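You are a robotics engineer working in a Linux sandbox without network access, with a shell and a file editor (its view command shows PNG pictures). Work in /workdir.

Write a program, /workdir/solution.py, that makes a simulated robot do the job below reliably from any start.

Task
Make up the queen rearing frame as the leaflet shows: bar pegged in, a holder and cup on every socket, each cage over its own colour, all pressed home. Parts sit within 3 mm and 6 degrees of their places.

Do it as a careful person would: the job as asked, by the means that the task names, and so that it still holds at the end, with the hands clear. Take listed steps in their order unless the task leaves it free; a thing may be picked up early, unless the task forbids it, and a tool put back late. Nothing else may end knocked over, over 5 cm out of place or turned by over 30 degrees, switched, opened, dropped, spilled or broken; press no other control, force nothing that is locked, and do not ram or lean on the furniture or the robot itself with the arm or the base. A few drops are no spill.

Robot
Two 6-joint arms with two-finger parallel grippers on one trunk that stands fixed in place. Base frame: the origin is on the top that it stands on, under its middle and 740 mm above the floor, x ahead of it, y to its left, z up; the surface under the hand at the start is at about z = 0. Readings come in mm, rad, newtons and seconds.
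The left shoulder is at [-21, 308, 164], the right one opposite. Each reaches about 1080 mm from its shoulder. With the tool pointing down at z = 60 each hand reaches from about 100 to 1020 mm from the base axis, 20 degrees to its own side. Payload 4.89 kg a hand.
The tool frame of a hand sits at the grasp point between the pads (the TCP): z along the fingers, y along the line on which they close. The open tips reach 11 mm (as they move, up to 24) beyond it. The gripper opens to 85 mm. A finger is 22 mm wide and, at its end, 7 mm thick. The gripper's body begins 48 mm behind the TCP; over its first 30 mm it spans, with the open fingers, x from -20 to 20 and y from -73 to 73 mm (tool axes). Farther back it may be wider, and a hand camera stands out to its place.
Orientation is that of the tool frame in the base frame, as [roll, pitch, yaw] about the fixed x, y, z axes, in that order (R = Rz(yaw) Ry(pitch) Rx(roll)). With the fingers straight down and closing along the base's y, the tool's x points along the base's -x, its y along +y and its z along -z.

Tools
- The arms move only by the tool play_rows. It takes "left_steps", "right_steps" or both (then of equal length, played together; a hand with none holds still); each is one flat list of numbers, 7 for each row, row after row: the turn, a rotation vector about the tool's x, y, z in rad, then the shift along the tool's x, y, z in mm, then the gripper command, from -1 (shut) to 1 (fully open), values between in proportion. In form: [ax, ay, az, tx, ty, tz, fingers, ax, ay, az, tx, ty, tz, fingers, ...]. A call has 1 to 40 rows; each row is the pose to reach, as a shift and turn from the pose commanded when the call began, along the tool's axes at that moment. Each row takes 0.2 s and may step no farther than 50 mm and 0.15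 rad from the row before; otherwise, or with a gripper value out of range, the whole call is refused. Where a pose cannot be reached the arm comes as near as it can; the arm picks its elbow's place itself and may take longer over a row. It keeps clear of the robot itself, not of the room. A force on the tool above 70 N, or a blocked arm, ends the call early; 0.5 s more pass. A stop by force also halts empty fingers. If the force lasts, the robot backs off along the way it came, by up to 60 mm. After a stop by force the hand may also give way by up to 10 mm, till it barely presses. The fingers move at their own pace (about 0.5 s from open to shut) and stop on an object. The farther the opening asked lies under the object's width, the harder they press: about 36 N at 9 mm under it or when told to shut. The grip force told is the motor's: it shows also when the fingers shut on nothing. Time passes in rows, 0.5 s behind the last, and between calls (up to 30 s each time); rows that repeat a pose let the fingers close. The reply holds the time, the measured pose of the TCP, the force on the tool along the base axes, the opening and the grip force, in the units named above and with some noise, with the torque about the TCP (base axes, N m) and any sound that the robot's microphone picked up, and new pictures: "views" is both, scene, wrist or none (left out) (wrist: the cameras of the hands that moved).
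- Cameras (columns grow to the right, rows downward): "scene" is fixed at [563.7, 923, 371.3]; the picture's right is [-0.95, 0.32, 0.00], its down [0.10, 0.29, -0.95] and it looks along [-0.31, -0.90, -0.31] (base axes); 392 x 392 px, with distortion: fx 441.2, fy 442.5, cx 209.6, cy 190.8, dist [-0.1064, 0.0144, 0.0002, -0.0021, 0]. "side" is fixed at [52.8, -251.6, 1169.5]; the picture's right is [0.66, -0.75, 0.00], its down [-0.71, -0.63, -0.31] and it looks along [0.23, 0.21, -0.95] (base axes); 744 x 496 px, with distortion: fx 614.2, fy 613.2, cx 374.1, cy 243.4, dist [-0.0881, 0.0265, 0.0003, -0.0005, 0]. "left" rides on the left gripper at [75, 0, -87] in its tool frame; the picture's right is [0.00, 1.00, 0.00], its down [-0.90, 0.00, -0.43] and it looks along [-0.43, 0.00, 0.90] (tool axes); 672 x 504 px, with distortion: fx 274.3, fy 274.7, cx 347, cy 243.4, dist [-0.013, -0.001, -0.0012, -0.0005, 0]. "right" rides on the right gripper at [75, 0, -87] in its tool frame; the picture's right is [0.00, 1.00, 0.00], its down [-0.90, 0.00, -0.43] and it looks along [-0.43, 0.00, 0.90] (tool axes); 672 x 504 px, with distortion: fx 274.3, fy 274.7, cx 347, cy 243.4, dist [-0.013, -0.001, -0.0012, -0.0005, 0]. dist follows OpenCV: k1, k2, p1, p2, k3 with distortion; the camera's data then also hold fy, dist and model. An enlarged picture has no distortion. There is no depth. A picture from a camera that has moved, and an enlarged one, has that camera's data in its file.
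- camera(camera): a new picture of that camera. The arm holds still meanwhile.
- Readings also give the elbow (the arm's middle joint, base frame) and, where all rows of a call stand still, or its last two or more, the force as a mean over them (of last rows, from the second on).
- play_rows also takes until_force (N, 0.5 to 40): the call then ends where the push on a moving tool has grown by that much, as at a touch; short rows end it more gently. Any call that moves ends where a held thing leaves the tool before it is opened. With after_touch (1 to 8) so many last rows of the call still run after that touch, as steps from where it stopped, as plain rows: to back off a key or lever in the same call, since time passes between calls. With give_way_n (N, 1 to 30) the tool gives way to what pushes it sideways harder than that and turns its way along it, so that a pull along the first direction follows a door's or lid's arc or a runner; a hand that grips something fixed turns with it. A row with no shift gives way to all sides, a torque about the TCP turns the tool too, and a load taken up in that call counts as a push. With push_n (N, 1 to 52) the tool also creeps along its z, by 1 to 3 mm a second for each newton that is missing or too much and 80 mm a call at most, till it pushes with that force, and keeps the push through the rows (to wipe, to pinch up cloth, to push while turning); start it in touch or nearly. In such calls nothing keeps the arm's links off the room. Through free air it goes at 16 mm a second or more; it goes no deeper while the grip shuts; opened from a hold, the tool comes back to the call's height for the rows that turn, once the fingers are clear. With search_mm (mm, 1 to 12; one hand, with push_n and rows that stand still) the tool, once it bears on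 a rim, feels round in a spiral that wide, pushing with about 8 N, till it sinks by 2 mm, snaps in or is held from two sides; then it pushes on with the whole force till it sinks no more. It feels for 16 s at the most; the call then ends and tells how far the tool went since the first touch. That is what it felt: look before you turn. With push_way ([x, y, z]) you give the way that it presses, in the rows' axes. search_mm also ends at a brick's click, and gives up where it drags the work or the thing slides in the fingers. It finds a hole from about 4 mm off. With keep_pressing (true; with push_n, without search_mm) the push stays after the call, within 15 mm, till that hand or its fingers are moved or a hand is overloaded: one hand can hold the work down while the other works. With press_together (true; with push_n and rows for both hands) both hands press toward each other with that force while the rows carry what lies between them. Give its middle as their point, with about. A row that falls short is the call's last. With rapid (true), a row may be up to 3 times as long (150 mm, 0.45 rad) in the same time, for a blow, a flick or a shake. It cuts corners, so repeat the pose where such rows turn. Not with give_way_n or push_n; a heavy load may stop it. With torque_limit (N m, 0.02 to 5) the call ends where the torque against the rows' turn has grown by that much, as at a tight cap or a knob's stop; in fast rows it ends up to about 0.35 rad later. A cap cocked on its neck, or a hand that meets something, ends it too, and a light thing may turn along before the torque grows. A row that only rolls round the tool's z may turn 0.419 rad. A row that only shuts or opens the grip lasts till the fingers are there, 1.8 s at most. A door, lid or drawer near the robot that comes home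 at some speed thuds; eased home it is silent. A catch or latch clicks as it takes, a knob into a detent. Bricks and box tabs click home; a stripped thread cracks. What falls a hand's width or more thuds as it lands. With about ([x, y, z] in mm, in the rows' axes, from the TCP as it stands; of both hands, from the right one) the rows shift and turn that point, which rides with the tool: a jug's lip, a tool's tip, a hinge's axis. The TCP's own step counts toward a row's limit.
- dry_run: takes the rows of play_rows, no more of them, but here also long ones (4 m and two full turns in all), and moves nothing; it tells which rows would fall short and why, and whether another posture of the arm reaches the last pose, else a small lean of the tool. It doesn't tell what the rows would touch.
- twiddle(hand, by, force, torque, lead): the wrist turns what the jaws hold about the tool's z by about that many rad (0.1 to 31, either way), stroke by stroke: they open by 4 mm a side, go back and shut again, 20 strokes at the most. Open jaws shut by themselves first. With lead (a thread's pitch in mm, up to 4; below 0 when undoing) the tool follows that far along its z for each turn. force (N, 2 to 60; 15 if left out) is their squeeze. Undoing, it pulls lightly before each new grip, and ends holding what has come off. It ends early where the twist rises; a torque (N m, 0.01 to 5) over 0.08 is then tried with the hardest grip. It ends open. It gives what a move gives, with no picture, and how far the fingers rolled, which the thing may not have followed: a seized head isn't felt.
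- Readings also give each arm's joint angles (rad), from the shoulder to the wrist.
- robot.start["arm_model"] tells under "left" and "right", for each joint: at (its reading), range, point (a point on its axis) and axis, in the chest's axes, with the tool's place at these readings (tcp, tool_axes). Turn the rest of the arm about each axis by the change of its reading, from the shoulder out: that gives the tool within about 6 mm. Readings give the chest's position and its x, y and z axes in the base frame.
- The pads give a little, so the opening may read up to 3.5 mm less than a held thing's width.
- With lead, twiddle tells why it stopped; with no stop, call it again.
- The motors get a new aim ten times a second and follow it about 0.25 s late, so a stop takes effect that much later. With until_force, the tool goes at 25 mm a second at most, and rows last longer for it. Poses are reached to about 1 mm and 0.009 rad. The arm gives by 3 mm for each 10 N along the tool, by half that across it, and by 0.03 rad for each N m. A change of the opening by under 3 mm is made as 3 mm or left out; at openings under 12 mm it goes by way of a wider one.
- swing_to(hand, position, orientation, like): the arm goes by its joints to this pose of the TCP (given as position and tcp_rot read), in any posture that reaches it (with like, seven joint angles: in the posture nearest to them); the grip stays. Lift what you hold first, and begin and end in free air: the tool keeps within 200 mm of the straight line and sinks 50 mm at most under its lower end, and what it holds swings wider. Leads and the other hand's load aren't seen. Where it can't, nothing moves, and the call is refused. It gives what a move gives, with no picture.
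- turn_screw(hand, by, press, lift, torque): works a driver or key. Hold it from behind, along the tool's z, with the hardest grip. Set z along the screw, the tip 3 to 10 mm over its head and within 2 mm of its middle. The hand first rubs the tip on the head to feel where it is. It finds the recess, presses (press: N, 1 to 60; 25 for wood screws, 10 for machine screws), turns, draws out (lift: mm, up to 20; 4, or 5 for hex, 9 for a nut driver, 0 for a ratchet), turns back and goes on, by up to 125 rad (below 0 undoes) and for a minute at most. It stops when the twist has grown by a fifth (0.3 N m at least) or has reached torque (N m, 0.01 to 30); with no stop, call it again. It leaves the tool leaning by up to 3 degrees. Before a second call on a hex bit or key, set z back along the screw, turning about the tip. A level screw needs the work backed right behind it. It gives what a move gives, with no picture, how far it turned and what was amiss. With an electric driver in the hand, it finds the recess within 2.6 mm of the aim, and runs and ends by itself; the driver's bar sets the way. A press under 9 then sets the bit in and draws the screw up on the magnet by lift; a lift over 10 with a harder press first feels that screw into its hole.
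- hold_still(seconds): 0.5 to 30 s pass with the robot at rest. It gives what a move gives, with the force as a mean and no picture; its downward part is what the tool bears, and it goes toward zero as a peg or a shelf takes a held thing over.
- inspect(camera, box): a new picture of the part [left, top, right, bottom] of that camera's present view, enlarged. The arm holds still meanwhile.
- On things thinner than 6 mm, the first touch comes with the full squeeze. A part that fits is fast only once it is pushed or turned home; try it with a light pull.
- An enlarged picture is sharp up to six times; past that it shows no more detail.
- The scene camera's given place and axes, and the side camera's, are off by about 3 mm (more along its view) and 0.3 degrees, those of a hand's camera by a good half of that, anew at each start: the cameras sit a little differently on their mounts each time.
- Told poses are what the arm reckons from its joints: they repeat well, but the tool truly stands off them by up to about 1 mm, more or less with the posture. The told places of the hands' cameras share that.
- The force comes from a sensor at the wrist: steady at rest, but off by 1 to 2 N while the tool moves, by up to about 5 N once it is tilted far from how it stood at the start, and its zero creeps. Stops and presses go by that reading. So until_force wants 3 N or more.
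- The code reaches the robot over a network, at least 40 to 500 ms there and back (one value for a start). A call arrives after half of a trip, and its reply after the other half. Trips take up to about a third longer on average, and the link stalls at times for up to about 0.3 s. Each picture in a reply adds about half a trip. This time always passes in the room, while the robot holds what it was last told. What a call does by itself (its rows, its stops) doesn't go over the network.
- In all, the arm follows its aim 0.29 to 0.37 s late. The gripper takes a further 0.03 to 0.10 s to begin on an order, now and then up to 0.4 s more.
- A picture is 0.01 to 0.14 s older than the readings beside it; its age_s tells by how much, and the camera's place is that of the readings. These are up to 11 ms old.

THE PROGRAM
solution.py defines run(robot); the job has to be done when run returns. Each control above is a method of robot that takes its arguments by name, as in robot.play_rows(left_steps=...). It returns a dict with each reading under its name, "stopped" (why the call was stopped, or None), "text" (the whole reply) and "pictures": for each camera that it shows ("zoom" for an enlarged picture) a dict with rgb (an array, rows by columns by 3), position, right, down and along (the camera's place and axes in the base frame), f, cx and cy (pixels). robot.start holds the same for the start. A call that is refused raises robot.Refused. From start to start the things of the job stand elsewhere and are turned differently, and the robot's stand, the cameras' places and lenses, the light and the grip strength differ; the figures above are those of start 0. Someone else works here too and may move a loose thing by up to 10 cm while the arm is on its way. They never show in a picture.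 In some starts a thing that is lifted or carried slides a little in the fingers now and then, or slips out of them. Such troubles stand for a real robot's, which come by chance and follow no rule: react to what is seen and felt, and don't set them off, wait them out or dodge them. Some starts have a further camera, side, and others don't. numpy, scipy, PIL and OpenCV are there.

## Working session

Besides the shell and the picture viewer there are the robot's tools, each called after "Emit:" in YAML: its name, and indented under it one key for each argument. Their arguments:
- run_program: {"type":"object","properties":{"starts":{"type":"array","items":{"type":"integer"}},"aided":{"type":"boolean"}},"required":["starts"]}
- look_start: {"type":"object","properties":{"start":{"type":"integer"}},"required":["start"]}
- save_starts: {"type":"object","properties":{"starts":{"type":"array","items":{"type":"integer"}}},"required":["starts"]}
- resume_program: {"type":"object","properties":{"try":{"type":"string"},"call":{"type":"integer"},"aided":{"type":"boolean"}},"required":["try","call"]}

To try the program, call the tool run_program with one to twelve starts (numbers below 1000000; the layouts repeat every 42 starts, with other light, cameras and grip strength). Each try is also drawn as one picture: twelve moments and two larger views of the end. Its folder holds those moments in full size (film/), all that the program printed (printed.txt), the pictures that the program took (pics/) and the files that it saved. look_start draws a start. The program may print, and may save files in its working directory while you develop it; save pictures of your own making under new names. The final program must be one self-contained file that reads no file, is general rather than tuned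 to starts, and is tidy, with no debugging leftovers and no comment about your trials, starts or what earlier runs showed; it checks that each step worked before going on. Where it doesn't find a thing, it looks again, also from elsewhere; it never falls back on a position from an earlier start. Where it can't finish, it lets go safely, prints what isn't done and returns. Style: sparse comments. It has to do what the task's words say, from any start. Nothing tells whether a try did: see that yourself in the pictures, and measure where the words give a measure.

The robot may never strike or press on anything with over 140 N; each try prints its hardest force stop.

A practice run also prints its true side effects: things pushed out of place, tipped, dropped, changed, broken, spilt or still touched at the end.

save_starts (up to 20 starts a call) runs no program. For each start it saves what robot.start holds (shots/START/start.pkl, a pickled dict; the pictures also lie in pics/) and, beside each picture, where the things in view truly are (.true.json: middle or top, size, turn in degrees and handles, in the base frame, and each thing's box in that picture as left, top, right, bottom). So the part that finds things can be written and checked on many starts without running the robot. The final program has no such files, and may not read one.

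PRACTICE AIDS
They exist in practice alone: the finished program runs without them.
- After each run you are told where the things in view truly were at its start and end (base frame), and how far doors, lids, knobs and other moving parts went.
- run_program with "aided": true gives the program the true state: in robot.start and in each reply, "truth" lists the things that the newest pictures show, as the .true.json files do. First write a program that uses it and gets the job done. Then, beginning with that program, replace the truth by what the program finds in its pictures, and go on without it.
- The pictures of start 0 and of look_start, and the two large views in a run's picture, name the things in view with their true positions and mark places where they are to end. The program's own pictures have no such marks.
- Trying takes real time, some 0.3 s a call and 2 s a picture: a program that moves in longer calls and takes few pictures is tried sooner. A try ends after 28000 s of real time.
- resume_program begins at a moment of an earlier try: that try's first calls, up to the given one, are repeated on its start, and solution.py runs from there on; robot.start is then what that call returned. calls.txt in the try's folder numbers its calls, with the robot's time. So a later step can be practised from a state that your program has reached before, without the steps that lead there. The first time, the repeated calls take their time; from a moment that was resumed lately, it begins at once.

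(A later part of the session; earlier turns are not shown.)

```bash
cd /workdir; cat src/70_job.py
```

```text
SQUEEZE = {"bar": 12, "peg": 12, "holder": 12, "cup": 4, "cage": 4}
LIMIT_IN_FINGERS = {"bar": 6, "holder": 24, "cup": 7, "cage": 7}
TRIES = 9


class Job:
    """Fills the seats in the leaflet's order, and looks again whenever a step goes wrong."""

    def __init__(self, robot):
        self.scene = Scene()
        self.hands = left, right = [Hand(robot, name, self.scene) for name in ("left", "right")]
        left.other, right.other = right, left
        self.sight = Sight(self.scene, self.hands)

    def work(self):
        self.survey()
        for _ in range(4):
            while seat := self.next_seat():
                seat.tries += 1
                log("SEAT", seat.name, seat.tries)
                try:
                    self.serve(seat)
                except Setback as trouble:
                    print(f"{seat.name}: {trouble}; looking again")
                    log("SETBACK", trouble)
                    self.recover(trouble)
            if self.inspect():
                return

    def next_seat(self):
        for seat in self.scene.seats:
            if not seat.part and seat.tries < TRIES and (seat.needs is None or seat.needs.part):
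                return seat
        return None

    def survey(self):
        for left in range(3, -1, -1):
            try:
                return self.sight.survey()
            except Setback as trouble:
                log("SURVEY SETBACK", trouble)
                if not left:
                    raise

    def serve(self, seat):
        """Puts a part in the seat, or else moves one to where it can be taken for that."""
        wanted = lambda: [part for part in self.scene.loose() if (part.kind, part.colour) == (seat.kind, seat.colour)]
        if seat.doubtful and self.adopt(seat):
            return
        if not wanted():
            seat.tries += 1
            self.survey()
        parts = sorted(wanted(), key=lambda part: norm(part.middle - self.scene.frame[:3, 3]))
        shover = Shover(self.scene, self.hands, seat.tries)
        if not parts:
            if seat.kind == "cup" and seat.tries > 2 and (shove := next(shover.on_frame(), None)):
                self.shove(*shove)  # a cup can roll out of sight under the rail
            raise Setback("no such part is to be seen")
        part, hand, grasp, resting = self.choose(parts, seat)
        if hand is None:
            for hand in self.hands:
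                hand.barred.clear()
            part = parts[seat.tries % len(parts)]
            if shove := shover.freeing(part):
                self.shove(*shove)
            raise PartLost(part, "lay where the fingers could not take it")
        self.pick(hand, grasp, part, max(0.55 - 0.04 * seat.tries, SURE))
        if resting is None:
            self.fit(hand, seat)
        else:
            log("   staging to", resting[:3, 3], resting[:3, 2])
            self.set_down(hand, resting)

    def adopt(self, seat):
        """After a mishap at a seat, finds out whether the part has got into it all the same, and if so presses it home."""
        part = Part(seat.kind, self.scene.frame @ seat.T, seat.colour)
        if seat.kind != "peg" and self.standing(seat) is None:
            seat.doubtful = False
            self.sight.rescan(part.middle)
            return False
        self.scene.parts.append(part)
        self.scene.fill(seat, part)
        self.settle(min(self.hands, key=lambda hand: hand.parked), seat, False)
        return True

    def choose(self, parts, seat):
        """The part, hand and grasp to go on with, and where to lay the part down if it cannot go straight to the seat."""
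        least, best = np.inf, (None,) * 4
        for part in parts:
            if least > 6:
                cost, hand, grasp = Planner(self.scene, part).direct(self.hands, seat)
                log("    direct", cost)
                if cost + 4 * part.troubles < least:
                    least, best = cost + 4 * part.troubles, (part, hand, grasp, None)
        for part in parts:
            if least > 13:
                cost, *plan = Planner(self.scene, part).staging(self.hands, seat)
                log("    staging", cost)
                if cost + 2 < least:
                    least, best = cost + 2, (part, *plan)
        return best

    def shove(self, hand, T, by, of_frame):
        log("   SHOVE", hand.name, T[:3, 3], T[:3, 2], by, of_frame)
        way, up, gone = unit(by), -T[:3, 2], 0
        hand.other.park()
        hand.travel(shifted(T, 50 * up), 0)
        if not hand.line(T, 8, until_force=5):
            hand.line(shifted(T, by), 3, until_force=12 if of_frame else 5)
            gone = max((hand.T - T)[:3, 3] @ way - RUN_UP, 0)
        hand.line(shifted(hand.T, 50 * up - 2 * way), 12)
        if of_frame:
            self.scene.move_frame(shifted(self.scene.frame, gone * way))
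            self.scene.frame_shoved += gone * way
        self.sight.check_frame()

    def pick(self, hand, grasp, part, least_share):
        log("   pick", part, part.middle, part.T[:3, 2], hand.name, "tool", grasp.T[:3, 2], "hold", grasp.hold[:3, 2], grasp.hold[:3, 3], "open", grasp.opening - grasp.width, "short", grasp.short)
        part.troubles += 1
        on_part = inverse(part.T) @ grasp.T
        hand.other.park()
        hand.travel(shifted(grasp.T, 60 * grasp.up), grasp.opening)
        for height, play in (14, 8), (0, 3):
            moved = self.sight.follow(hand, part, least_share - 0.08 * (height == 0))
            grasp.T = part.T @ on_part
            if moved > play or Planner(self.scene, part, 0.7).finger_cost(grasp.T, grasp.width, grasp.opening)[0] == np.inf:
                raise Setback(f"the {part} lies a little differently")
            hand.approach(shifted(grasp.T, height * grasp.up), 8 if height else 2)
        miss = carry(inverse(hand.T), grasp.T[:3, 3]) * (1, 0, 1)
        hand.rest(max(grasp.width - SQUEEZE[part.kind], 0))
        hand.rest()
        log("    grip", miss, hand.width, hand.force)
        if abs(hand.width - grasp.width + 0.3) > 2:
            hand.rest(grasp.opening)
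            raise PartLost(part)
        hand.held, hand.hold, hand.grasp = part, shifted(grasp.hold, miss), grasp
        if hand.line(shifted(hand.T, 70 * grasp.up), 20):
            raise Setback(f"the {part} does not come up")

    def let_go(self, hand, up):
        part, hand.held = hand.held, None
        part.T = hand.T @ hand.hold
        hand.rest(hand.grasp.width + 2 * LEEWAY)
        hand.line(shifted(hand.T, 55 * up), 12)
        return part

    def set_down(self, hand, T, up=None):
        """Lays the held part down with the tool at T, and finds how it has come to lie."""
        up = upward(T) if up is None else up
        hand.travel(shifted(T, 50 * up))
        hand.line(shifted(T, 10 * up), 8, until_force=5)
        zero = hand.rest()
        hand.push(-up, (hand.T - T)[:3, 3] @ up + 1.5, 2.0, zero, 2.0)
        part = self.let_go(hand, up)
        self.scene.forget(part)
        self.sight.rescan(part.middle)

    def fit(self, hand, seat):
        """Brings the held part to its seat, puts it in and presses it home."""
        target = self.aim(hand, seat)
        hand.snapped, seat.doubtful = False, True
        {"bar": self.lower_bar, "peg": self.slide_peg}.get(seat.kind, self.plug_in)(hand, seat, target)
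        self.scene.fill(seat, self.let_go(hand, upward(hand.T)))
        self.settle(hand, seat, hand.snapped)

    def settle(self, hand, seat, snapped):
        """Gets a part that stands in its seat fully home; if that fails, the seat counts as open again."""
        try:
            self.drive_peg(seat) if seat.kind == "peg" else self.press(hand, seat, snapped)
        except Setback as trouble:
            seat.doubtful = not isinstance(trouble, PartLost)
            self.scene.forget(seat.part)
            raise

    def aim(self, hand, seat):
        """Hovers high over the seat and checks the hold. Gives the pose on the frame that the part is to take."""
        scene, part = self.scene, hand.held
        for _ in range(3):
            _, T = Planner(scene, part, 0.7).seating(hand, hand.hold, hand.grasp, seat)
            if T is None:
                break
            target, frame = inverse(scene.frame) @ T @ hand.hold, scene.frame
            aside = -50 * np.sign(frame[0, 1]) * frame[:3, 1] * (seat.kind == "bar")
            hand.travel(shifted(self.tool_for(hand, frame, target, seat, seat.depth + 5), 45 * Z + aside))
            view = hand.view(carry(hand.T @ hand.hold, (0, 0, LENGTH.get(part.kind, 0) / 2)), LENGTH.get(part.kind, 300) + 35)
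            slid = self.sight.in_hand(hand, view)
            self.sight.frame_past(hand, view, ["frame", "bar"], 3.0, True)
            if slid < 1.5 and apart(frame, scene.frame)[0] < 4:
                return target
        raise Setback(f"the {part} sits badly in the fingers")

    def tool_for(self, hand, frame, target, seat, short):
        return frame @ shifted(target, (short - hand.grasp.short) * seat.out) @ inverse(hand.hold)

    def sight_in(self, hand, seat, check_hold=True):
        """Looks at the held part and its seat together. Gives the frame's pose as this hand sees it."""
        span = {"bar": 330, "peg": 120, "cage": 130}.get(seat.kind, 90)
        view = hand.view(carry(hand.T @ hand.hold, (0, 0, LENGTH.get(seat.kind, 0) / 4)), span)
        if check_hold:
            self.sight.in_hand(hand, view)
        if seat.kind == "bar":
            return self.scene.frame
        if seat.kind == "peg":
            return self.sight.frame_past(hand, view, ["frame", "bar"], 2.1, True)
        return self.sight.frame_past(hand, view, ["bar", "holder", "cup"], 1.0, False)

    def lower_bar(self, hand, seat, target):
        """The bar is as long as its gap, so one end goes in first and is set against its wall before the other follows."""
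        def path(frame, x, z, tilt):
            end = carry(target, (132, 0, 0))
            return frame @ shifted(turned(target, tilt * Y, end), vec(x, 0, z - SLOT_FLOOR)) @ inverse(hand.hold)

        hand.line(path(self.scene.frame, -2.5, POST_TOP + 30, 0.05), 15)
        hand.approach(path(self.scene.frame, -2.5, POST_TOP + 5, 0.05), 8)
        frame = self.sight_in(hand, seat)
        hand.approach(path(frame, -2.5, POST_TOP + 3, 0.05))
        zero = hand.rest()
        try:
            for x, tilt in ((-2.5, 0.05), (1.5, 0.05), (1.5, 0), (0.9, 0)):
                if hand.line(path(frame, x, 72, tilt), 1.5, until_force=9):
                    raise Setback("the bar catches on a post")
                log("      bar", hand.rest() - zero, hand.T[:3, 3] - path(frame, x, 72, tilt)[:3, 3])
            home = path(frame, 0.9, SLOT_FLOOR, 0)
            place, _ = hand.push(-Z, hand.T[2, 3] - home[2, 3] + 1, LIMIT_IN_FINGERS["bar"], zero, 4.0)
            if place[2] - home[2, 3] > 5:
                raise Setback("the bar sticks in the slots")
        except Setback:
            hand.line(shifted(hand.T, 45 * Z), 8)
            raise

    def slide_peg(self, hand, seat, target):
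        """The frame slides at a light push, so the peg goes in by short steps and its way is judged from pictures."""
        frame, outside = self.scene.frame, seat.depth + 4
        out = lambda: frame[:3, :3] @ seat.out
        place = lambda short: self.tool_for(hand, frame, target, seat, short)
        left = lambda: (hand.T - place(0))[:3, 3] @ out()
        hand.approach(place(outside), 8)
        for lift in (0, -1.5, 1.5, -3, 3):
            frame = self.sight_in(hand, seat)
            hand.approach(shifted(place(outside), lift * Z), 3)
            zero = hand.rest()
            try:
                for _ in range(4):
                    hand.push(-out(), left() + 1.2, 2.2, zero, 3.5)
                    frame = self.sight_in(hand, seat, False)
                    log("    peg short", left(), lift)
                    if not 1.0 < left() < seat.depth - 8:
                        break
                    hand.approach(shifted(place(left()), (hand.T - place(0))[2, 3] * Z), 3)
            except Setback as trouble:
                print(f"{seat.name}: {trouble}")
            if left() < 5:
                return
            hand.line(shifted(hand.T, (outside - left()) * out()), 4, until_force=15)
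        raise Setback("the peg does not go through its holes")

    def drive_peg(self, seat):
        """Works on a peg in its holes till it is seen to be home with its head square."""
        stops = seat.stops
        for limit in (2.2, 2.2, 2.8, 4, 4, None):
            off = self.standing(seat)
            if seat.is_home(off) or off is None and seat.stops > stops:
                return
            if limit:
                self.pinch_peg(seat, 8 if off is None else off[2, 3], 0 if seat.is_deep(off) else limit)
        raise Setback("the peg is not home")

    def pinch_peg(self, seat, short, limit):
        """Takes a peg by its head, which turns it square, and pushes it with up to limit N."""
        part, out = seat.part, seat.part.T[:3, 2]
        part.T = shifted(self.scene.frame @ seat.T, short * out)
        _, hand, grasp = Planner(self.scene, part).taking(self.hands, seat)
        if hand is None:
            raise Setback("there is no room to take the peg")
        hand.other.park()
        hand.travel(shifted(grasp.T, 45 * grasp.up), grasp.opening)
        hand.approach(grasp.T, 8)
        zero = hand.rest()
        hand.rest(grasp.width - SQUEEZE["peg"])
        hand.rest()
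        gripped = hand.width > grasp.width - 2.5
        seat.pinches += 1
        if gripped and limit and hand.push(-out, short + 1.5, limit, zero, 2.0)[1] > 2:
            seat.stops += 1
        log("   PINCH", hand.name, round(short, 1), limit, grasp.T[:3, 2], grasp.opening, hand.width, seat.stops)
        hand.rest(grasp.opening)
        hand.line(shifted(hand.T, 45 * grasp.up), 8)
        if not gripped:
            raise PartLost(part, "is not in its place")

    def plug_in(self, hand, seat, target):
        """Sets a holder, cup or cage on its mate, and tries a little to the sides if it stands on the rim."""
        frame, short = self.scene.frame, hand.grasp.short
        hand.approach(self.tool_for(hand, frame, target, seat, seat.depth + 5), 8)
        for ahead, aside in (0, 0), (1.6, 0), (-1.6, 0), (0, 1.6), (0, -1.6):
            frame = self.sight_in(hand, seat)
            sideways = hand.T[:3, 1] * (1, 1, 0)
            home = shifted(self.tool_for(hand, frame, target, seat, 0), aside * sideways + ahead * np.cross(sideways, Z))
            hand.approach(shifted(home, (seat.depth + 2.5) * Z))
            zero = hand.rest()
            if seat.depth > 10 and not hand.line(shifted(home, 6 * Z), 2.5, until_force=5):
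                hand.rest()
            place, load = hand.push(-Z, hand.T[2, 3] - home[2, 3] - short + 0.5, LIMIT_IN_FINGERS[seat.kind], zero)
            log("    plug", place - home[:3, 3], load)
            if hand.snapped or place[2] - home[2, 3] < 4.5:
                return
            hand.line(shifted(home, (seat.depth + 5) * Z), 5)
        raise Setback(f"the {hand.held} does not go in")

    def poise(self, hand, seat, point):
        """Brings shut fingertips over a point of the frame, this hand's if it can. Gives the hand and its pose at the point."""
        for hand in hand, hand.other:
            T = Planner(self.scene, seat.part).pressing(hand, point)
            if T is not None:
                hand.other.park()
                hand.travel(shifted(T, 40 * Z), 0)
                return hand, T
        raise Setback("there is no room to press")

    def press(self, hand, seat, snapped):
        """Presses a part home with the shut fingertips, which also tells its height."""
        scene, part = self.scene, seat.part
        top = carry(seat.T, (0, 0, LENGTH.get(part.kind, SOCKET_TOP)))
        hand, T = self.poise(hand, seat, carry(scene.frame, top))
        view = hand.view(part.middle, 330 if part.kind == "bar" else LENGTH[part.kind] + 90)
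        frame = self.sight.fit_frame([view], ["frame"] if part.kind == "bar" else ["bar"], 2.1 if part.kind == "bar" else 1.0)
        if self.sight.stands(seat, [view], frame) is None:
            if self.standing(seat) is None:
                raise PartLost(part, "is not in its place")
            hand, T = self.poise(hand, seat, carry(scene.frame, top))
        T = pose(carry(frame, top) + tip_reach(0) * Z, T[:3, :3])
        hand.approach(shifted(T, 9 * Z), 8)
        zero = hand.rest()
        for limit in (12,) if part.kind == "bar" else (48, 58):
            hand.snapped = snapped
            place, load = hand.push(-Z, hand.T[2, 3] - T[2, 3] + 3, limit, zero, 4.0)
            height, snapped = place[2] - T[2, 3], hand.snapped
            log("    PRESS", part.kind, round(height, 1), round(load, 1), "snap" * snapped)
            if snapped or load < 5 or part.kind == "cup" and height < 1.5:
                break
        hand.line(shifted(T, 40 * Z), 12)
        if load < 5 or height > 2.2:
            raise Setback(f"the {part} is not home")

    def standing(self, seat):
        """Looks at a seat, from two sides if need be. Gives the pose of a part in it, reckoned from home, or None."""
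        across, middle = bearing(self.scene.frame[:3, 1]), carry(self.scene.frame @ seat.T, (0, 0, LENGTH.get(seat.kind, 22) / 2))
        looks = ([(0, None), (0.8, across)], [(0.4, across + 1)]) if seat.kind == "peg" else ([(0.8, across)], [(0.5, across + np.pi)])
        for ways in looks:
            views = [view for slant, azimuth in ways if (view := self.sight.look(middle, slant, LENGTH.get(seat.kind, 220) + 80, azimuth))]
            if views:
                frame = self.sight.fit_frame(views, ["frame"] if seat.kind in ("bar", "peg") else ["frame", "bar"], 2.1)
                off = self.sight.stands(seat, views, frame)
                if off is not None:
                    return off
        return None

    def inspect(self):
        """Goes over the finished frame and presses home what is not. Tells whether all was in place."""
        good = True
        for seat in reversed(self.scene.seats):
            try:
                if seat.part and seat.kind in ("peg", "cage") and not seat.is_home(self.standing(seat)):
                    good = False
                    self.settle(min(self.hands, key=lambda hand: hand.parked), seat, False)
            except Setback as trouble:
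                good = False
                print(f"{seat.name}: {trouble}; looking again")
                log("SETBACK", trouble)
                self.recover(trouble)
        return good

    def recover(self, trouble):
        """Gets the hands clear and empty, and brings the scene up to date."""
        for _ in range(3):
            try:
                for hand in self.hands:
                    self.clear(hand)
                if isinstance(trouble, PartLost):
                    self.scene.forget(trouble.part)
                    self.sight.rescan(trouble.part.middle)
                elif isinstance(trouble, FrameLost):
                    self.survey()
                return
            except Setback as more:
                log("RECOVERY SETBACK", more)
                trouble = more if isinstance(more, FrameLost) else trouble

    def clear(self, hand):
        part, where = hand.held, hand.T[:3, 3]
        if part and hand.width < hand.grasp.width - 2.5:
            hand.held = None
            self.scene.forget(part)
        if hand.travel_room(hand.q, self.scene.obstacles(without=[hand.held]), hand.other.q) < 15 and hand.T[2, 3] < 200:
            if hand.line(shifted(hand.T, 55 * Z), 10, until_force=5 if hand.held else 15) and hand.held:
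                self.scene.forget(self.let_go(hand, Z))
        if hand.held:
            self.set_down(hand, hand.grasp.T, hand.grasp.up)
        elif part:
            self.sight.rescan(where)

    def leave(self):
        """Lays down what is still held, parks the arms and tells what is not done."""
        for step in (self.clear, Hand.park, Hand.park):
            for hand in self.hands:
                try:
                    step(hand)
                except Setback as trouble:
                    print(trouble)
        missing = [seat.name for seat in self.scene.seats if not seat.part]
        print("Not done: " + ", ".join(missing) if missing else "The frame is made up.")


def run(robot):
    job = Job(robot)
    try:
        job.work()
    except Setback as trouble:
        print(f"Giving up: {trouble}")
    job.leave()
```

```bash
cd /workdir; cat src/10_geometry.py src/45_scene.py
```

```text
"""Makes up the queen rearing frame: bar, pegs, holders, cups and cages, in the leaflet's order.

Lengths are in mm and angles in rad. A pose is a 4 x 4 matrix in the base frame.
"""
import collections
import copy
import functools
import heapq
import itertools

import cv2
import numpy as np
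from scipy import ndimage, optimize
from scipy.spatial.transform import Rotation

X, Y, Z = np.eye(3)
norm = np.linalg.norm


def vec(*values):
    return np.array(values, float)


def unit(v):
    return v / max(norm(v), 1e-12)


def heading(angle):
    return vec(np.cos(angle), np.sin(angle), 0)


def bearing(v):
    return np.arctan2(v[1], v[0])


def wrap(angle):
    return (angle + np.pi) % (2 * np.pi) - np.pi


def between(a, b):
    return np.arccos(np.clip(unit(a) @ unit(b), -1, 1))


def turn(rotvec):
    return cv2.Rodrigues(np.asarray(rotvec, float))[0]


def rotvec(matrix):
    return Rotation.from_matrix(matrix[:3, :3]).as_rotvec()


def pose(place=(0, 0, 0), axes=np.eye(3)):
    T = np.eye(4)
    T[:3, :3], T[:3, 3] = axes, place
    return T


def inverse(T):
    return pose(-T[:3, :3].T @ T[:3, 3], T[:3, :3].T)


def carry(T, points):
    return np.asarray(points, float) @ T[:3, :3].T + T[:3, 3]


def shifted(T, by):
    return pose(T[:3, 3] + by, T[:3, :3])


def turned(T, by, about):
    R = turn(by)
    return pose(about + R @ (T[:3, 3] - about), R @ T[:3, :3])


def axes_along(z, y_hint):
    z = unit(z)
    x = np.cross(y_hint, z)
    x = unit(x if norm(x) > 1e-6 else np.cross(np.roll(z, 1) * (1, -1, 2), z))
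    return np.column_stack([x, np.cross(z, x), z])


def swing(a, b):
    """The least turn that takes direction a to direction b."""
    return unit(np.cross(a, b)) * between(a, b)


def blend(A, B, share):
    step = rotvec(B[:3, :3] @ A[:3, :3].T)
    return pose(A[:3, 3] + share * (B[:3, 3] - A[:3, 3]), turn(step * share) @ A[:3, :3])


def apart(A, B):
    return norm(A[:3, 3] - B[:3, 3]), norm(rotvec(A[:3, :3].T @ B[:3, :3]))


LENGTH = {"peg": 59.0, "holder": 21.0, "cup": 17.0, "cage": 68.0}
RADIUS = {"peg": 7.0, "holder": 8.0, "cup": 6.0, "cage": 11.8}
# What a patch of each colour may be, and the least area that it has then.
TINTS = {"blue": (["cage"], 350), "green": (["cage"], 350), "red": (["cage"], 350), "yellow": (["cage"], 350),
         "orange": (["cup", "peg"], 35), "white": (["holder", "cage"], 70)}
# Each part on a socket: the height of its lower end over the bar's underside, and how far it goes in.
STACK = ("holder", 15.2, 6.8), ("cup", 29.2, 7.0), ("cage", 15.0, 31.3)
FLIP = pose(axes=turn(np.pi * Z))
SURE, CERTAIN = 0.3, 0.43  # the share of a thing's edges that must be found, when it is sought and when it is checked
ARM_FOOT = (78, 0, 29), (102, 29, 190)  # its flange, and the zone that the robot keeps its hands out of
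TRUNK = [drum(np.eye(4), 55, 0, 90), block(np.eye(4), (-130, -45, 30), (93, 45, 107)),
         block(pose((0, 0, 60), turn(-0.25 * Y)), (-50, -45, 0), (50, 45, 900))]


class Seat:
    """A part's place on the frame. The part comes in from the way out, and meets its mate at depth from home."""

    def __init__(self, kind, name, T, out, depth, colour=None, needs=None):
        self.kind, self.name, self.T, self.out, self.depth = kind, name, T, out, depth
        self.colour, self.needs, self.part, self.doubtful = colour, needs, None, False
        self.tries = self.stops = self.pinches = 0

    def is_deep(self, off):
        """Whether a part with this pose, reckoned from its home, is in far enough. Felt stops make up for some depth."""
        return off is not None and off[2, 3] < (1.2 + 0.7 * min(self.stops, 2) if self.kind == "peg" else 2.0)

    def is_home(self, off):
        return self.is_deep(off) and abs(bearing(off[:3, 0])) < 0.04 + 0.01 * min(self.pinches, 4)


def make_seats():
    """All places, in the leaflet's order."""
    bar = Seat("bar", "the bar", pose((0, 0, SLOT_FLOOR)), Z, POST_TOP - SLOT_FLOOR)
    pegs = [Seat("peg", f"the peg at the {name} end", pose((x, 41 - FRAME_HALF, HOLE_Z), axes_along(-Y, X)), -Y, 41, needs=bar)
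            for name, x in (("white", -HOLE_X), ("blue", HOLE_X))]
    seats, under = [bar] + pegs, [bar] * len(SOCKETS)
    for kind, z, depth in STACK:
        under = [Seat(kind, f"the {kind} on {colour}", pose((x, 0, SLOT_FLOOR + z)), Z, depth, colour if kind == "cage" else None, below)
                 for colour, x, below in zip(COLOURS, SOCKETS, under)]
        seats += under
    return seats


class Part:
    """A loose or a fitted part. seat is None until it has been put in its place."""

    def __init__(self, kind, T, colour=None):
        self.kind, self.T, self.colour, self.shape = kind, T, colour, SHAPES[kind]
        self.seat, self.troubles = None, 0

    def __str__(self):
        return f"{self.colour} cage" if self.colour else self.kind

    @property
    def middle(self):
        return carry(self.T, (0, 0, LENGTH.get(self.kind, 22) / 2))

    def solids(self):
        return solids_of(self.shape, self.T)

    def balls(self):
        if self.kind == "bar":
            return rod((-122, 0, 9), (122, 0, 9), 14, 15)
        return rod((0, 0, RADIUS[self.kind] / 2), (0, 0, LENGTH[self.kind] - RADIUS[self.kind] / 2), RADIUS[self.kind], 6)


class Patch:
    """A patch of colour on the table that has not been made out yet."""

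    def __init__(self, tint, points):
        self.tint, self.points, self.middle = tint, points, points.mean(0)

    def is_like(self, other):
        return self.tint == other.tint and norm(self.middle - other.middle) < 8

    def solids(self):
        cells = np.unique(np.rint(self.points[:, :2] / 10), axis=0) * 10
        return [drum(np.eye(4), 8, 0, 26 if self.tint in ("orange", "white") else 33, at) for at in cells]


def solids_of(shape, T):
    return [block(T, *box) for box in shape.boxes] + [drum(T, *barrel) for barrel in shape.barrels]


def ball_hull(ball):
    return ball[:3] + ball[3] * 1.1 * np.array([unit(vec(*p)) for p in itertools.product((-1, 0, 1), repeat=3) if any(p)])


def fit_bar(guess, views):
    """The bar's pose near a guess. If it does not seem to be upright, it is also sought on its sides."""
    fit = lambda starts: best_of(fit_edges(BAR, T, views, slack_of(8 * np.eye(3), 0.1 * np.eye(3)), 4.0) for T in starts)
    level = pose(carry(guess, (0, 0, 6)) * (1, 1, 0), turn(bearing(guess[:3, 0]) * Z))
    best = fit([guess] + [level @ pose((x, 0, z)) for x in (-4, 0, 4) for z in (0, MAT_TOP)])
    if best[1] < 0.55:
        sides = [pose((0, 6 * side, 14), turn(side * np.pi / 2 * X)) for side in (1, -1)]
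        best = best_of([best, fit(level @ shifted(side, vec(x, y, 0)) for x in (-6, 0, 6) for y in (-8, -4, 0, 4, 8) for side in sides)])
    return best


class Scene:
    """What is known to stand where."""

    def __init__(self):
        self.bench = self.easel = self.frame = None
        self.frame_shoved = np.zeros(3)
        self.mats, self.parts, self.patches, self.feet, self.seats = {}, [], [], [], make_seats()

    def move_frame(self, T):
        self.frame = T
        for seat in self.seats:
            if seat.part:
                seat.part.T = T @ seat.T

    def assembly(self, *kinds, without=None):
        """The frame with what stands on it as one shape, which has the edges of these kinds only."""
        shape = Shape(1.0)
        shape.mount(FRAME, (0, 0, 0), "frame" in kinds)
        for seat in self.seats:
            if seat.part and seat.kind != "peg" and seat is not without:
                shape.mount(seat.part.shape, seat.T[:3, 3], seat.kind in kinds)
        return shape

    def fill(self, seat, part):
        seat.part, part.seat, part.T = part, seat, self.frame @ seat.T

    def forget(self, part):
        self.parts = [other for other in self.parts if other is not part]
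        if part.seat:
            part.seat.part = part.seat = None

    def loose(self):
        return [part for part in self.parts if part.seat is None]

    def obstacles(self, without=()):
        solids = TRUNK + [block(np.eye(4), (-2000, -2000, -200), (2000, 2000, -GRAZE))]
        solids += [drum(np.eye(4), *size, foot) for foot in self.feet for size in ARM_FOOT]
        if self.bench is None:
            return Obstacles(solids + [block(np.eye(4), (0, -800, 0), (900, 800, 90)), block(np.eye(4), (540, -400, 0), (900, 400, 240))])
        solids += [solid for shape, T in [*self.mats.items(), *self.fixed()] if shape not in without for solid in solids_of(shape, T)]
        solids += [block(self.easel, (5, -212, 0), (170, 212, 4)), block(self.easel, (140, -212, 0), (170, 212, 240))]
        solids.append(block(self.bench, *FURNITURE))
        solids += [solid for seat in self.seats if seat.doubtful and not seat.part for solid in solids_of(SHAPES[seat.kind], self.frame @ seat.T)]
        return Obstacles(solids + [s for thing in self.parts + self.patches if thing not in without for s in thing.solids()])

    def level(self, point):
        """The height of the table or the mat at a point."""
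        return MAT_TOP * any((np.abs(carry(inverse(T), point)[:2]) < MAT_HALF).all() for T in self.mats.values())

    def fixed(self):
        return [(BOARD, self.easel @ LEAFLET)] + ([] if self.frame is None else [(FRAME, self.frame)])

    def known(self):
        """The things that would otherwise pass for new parts."""
        return [(part.shape, part.T) for part in self.parts] + [(WOODWORK, self.frame)]

    def ground(self, view):
        """The pixels that show the table and what is on it, and not the robot, the leaflet or the room."""
        hulls = [h for blind in view.blinds for h in hulls_of(*blind)]
        hulls += [ball_hull(b) for b in view.robot if norm(b[:3] - view.eye) > b[3] + 25]
        if self.bench is None:
            return ~outline(view, hulls, 4)
        top = [(x, y, 0) for x, y in itertools.product(*zip(*TABLE))]
        wedge = [(x, y, z) for x, z in ((-3, 0), (152, 270), (175, 0)) for y in (-213, 213)]
        return outline(view, [carry(self.bench, top)]) & ~outline(view, hulls + [carry(self.easel, wedge)], 3)

    def layers(self, chart, view, z, known=()):
        """The colour layers of a picture, and the mask of its pixels that show neither the robot nor known things."""
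        ground = self.ground(view)
        seen = chart.warp(view, ground.astype("f4"), z) > 0.98
        if seen.sum() < 100:
            return None, ground
        on_mat = chart.footprint([hull for mat in self.mats.items() for hull in hulls_of(*mat)])
        level = np.where(on_mat, np.float32(0.74), np.float32(1))
        layers = tints(chart.warp(view, view.rgb, z), seen, level, chart.cell)
        return layers, ground & ~outline(view, [hull for thing in known for hull in hulls_of(*thing)], 3)

    def find_bench(self, views):
        """Finds the leaflet and the mats, and from them the table."""
        chart, layers = Chart((-100, -800), (850, 800), 4.0), []
        for view in views:
            shade = np.log(view.rgb.mean(2, dtype="f4") + 8)
            contrast = shade - cv2.GaussianBlur(shade, (0, 0), 20 * view.f / view.eye[2])
            layers.append(chart.warp(view, contrast.clip(-0.15, 0.15), MAT_TOP))
        layer = blended(layers, [chart.weight(view, self.ground(view), MAT_TOP) for view in views])
        rim = [mark for sign, side, step in itertools.product((1, -1), (1, -1), range(-120, 121, 20)) for mark in (
            (0, sign, side * (MAT_HALF[0] + 7 * sign), step), (0, sign, step, side * (MAT_HALF[1] + 7 * sign)))]
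        marks = [(0, -sign, EASEL_PLACE - 8 * sign, y) for y in range(-200, 201, 20) for sign in (1, -1)]
        marks += [(0, sign, x, y + place) for _, sign, x, y in rim for place in MAT_PLACES]
        bench = chart.match([layer], marks, np.arange(-0.3, 0.31, 0.02))[0]
        board, slack = bench @ pose(EASEL_PLACE * X) @ LEAFLET, slack_of([10 * X, 10 * Y], [0.02 * Z])
        for way in (X, Y, Y):
            board, share = best_of(fit_edges(BOARD, shifted(board, by * way), views, slack, 4.0) for by in range(-35, 36, 7))
        self.easel = board @ inverse(LEAFLET)
        benches = [self.easel @ pose(-EASEL_PLACE * X)]
        for mat, place in zip(MATS, MAT_PLACES):
            usual = benches[0] @ pose(place * Y)
            near = np.hypot(*chart.offsets(usual[:3, 3])) < 290
            guesses = [usual] + chart.match([layer * near], rim, np.arange(-0.5, 0.51, 0.02), 4)
            share = min(share, self.fit_mat(mat, guesses, views))
            benches.append(shifted(self.mats.get(mat, usual), -place * Y))
        if share > SURE:
            self.bench = pose(np.median([T[:3, 3] for T in benches], 0), turn(np.median([bearing(T[:3, 0]) for T in benches]) * Z))

    def fit_mat(self, mat, guesses, views):
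        views, slack = [view for view in views if view.shows(guesses[0][None, :3, 3], 20)[0]], slack_of([10 * X, 10 * Y], [0.03 * Z])
        T, share = best_of(fit_edges(mat, guess, views, slack, 6.0) for guess in guesses)
        for size in (6, 3):
            moves = [pose(size * way) for way in (X, -X, Y, -Y)] + [pose(axes=turn(size / 200 * way)) for way in (Z, -Z)]
            T, share = best_of([(T, share)] + [fit_edges(mat, T @ move, views, slack, size / 2) for move in moves])
        log("   mat", T[:3, 3], round(bearing(T[:3, 0]) * 57.3, 2), share)
        if share > SURE:
            self.mats[mat] = T
        return share


class Overview:
    """The table seen from above, pieced together from several pictures."""

    CELL = 1.5

    def __init__(self, scene, views):
        self.scene, self.views, self.z = scene, views, 14.0
        self.corners = carry(scene.bench, [(*corner, 0) for corner in TABLE])[:, :2]

    def mosaic(self, cell, known=()):
        chart, sums, total = Chart(*self.corners, cell), {}, 1e-3
        for view in self.views:
            layers, mask = self.scene.layers(chart, view, self.z, known)
            if layers:
                weight = chart.weight(view, mask, self.z)
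                sums, total = {name: sums.get(name, 0) + layer * weight for name, layer in layers.items()}, total + weight
        return chart, {name: layer / total for name, layer in sums.items()}

    def coarse(self):
        return self.mosaic(2.5)

    def showing(self, T, count=6):
        """The pictures that show this place best."""
        views = [view for view in self.views if view.shows(T[None, :3, 3], 20).all()]
        return sorted(views, key=lambda view: norm(view.eye - T[:3, 3]) ** 3 / view.f)[:count]

    def find_frame(self):
        chart, layers = self.coarse
        marks = [("bright", -3.0, x, y) for x in (-115, -95, 95, 115) for y in (-52, -38, 38, 52)]
        for x in range(-130, 131, 20):
            marks += [("cream", 1.0, x, -13), ("cream", 1.0, x, 13), ("cream", -0.7, x, -36), ("cream", -0.7, x, 36)]
        guess = chart.match(layers, marks, np.arange(0, np.pi, 0.04))[0]
        views, slack = self.showing(guess), slack_of([10 * X, 10 * Y], [0.05 * Z])
        starts = [guess @ pose(by) for by in (0 * X, 6 * X, -6 * X, 5 * Y, -5 * Y)]
        T, share = best_of(fit_edges(FRAME, T, views, slack, 5.0) for T in starts)
        before = self.scene.frame
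        return T @ FLIP if before is not None and T[:3, 0] @ before[:3, 0] < 0 else T, share

    def find_bar(self):
        chart, layers = self.coarse
        marks = [("cream", 1.0, x, 0) for x in (-125, -114, -66, -22, 22, 66, 118)]
        marks += [(colour, 2.0, x + step, 0) for colour, x in zip(COLOURS[:4], SOCKETS) for step in (-14, 14)]
        marks += [("cream", -1.0, x, y) for x in (-66, -22, 22, 66) for y in (-17, 17)]
        sockets = [("orange", 0.5, x, 0) for x in SOCKETS] + [(colour, -2.0, x, 0) for colour, x in zip(COLOURS[:4], SOCKETS)]
        guesses = [chart.match(layers, marks + more, np.arange(0, 2 * np.pi, 0.04))[0] for more in (sockets, [])]
        return best_of(fit_bar(guess, self.showing(guess)) for guess in guesses)

    def patches(self):
        """The patches of colour that no known thing accounts for."""
        chart, layers = self.mosaic(self.CELL, self.scene.known())
        found, taken = [], np.zeros(chart.shape, bool)
        for tint, (_, least) in TINTS.items():
            labels, _ = ndimage.label(ndimage.binary_closing((layers[tint] > 0.4) & ~taken, iterations=2))
            for i, box in enumerate(ndimage.find_objects(labels)):
                cells = np.argwhere(labels[box] == i + 1) + (box[0].start, box[1].start)
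                if len(cells) * chart.cell ** 2 > least:
                    found.append(Patch(tint, np.array([chart.place(cell, self.z) for cell in cells])))
                    taken |= ndimage.binary_dilation(labels == i + 1)
        return found
```

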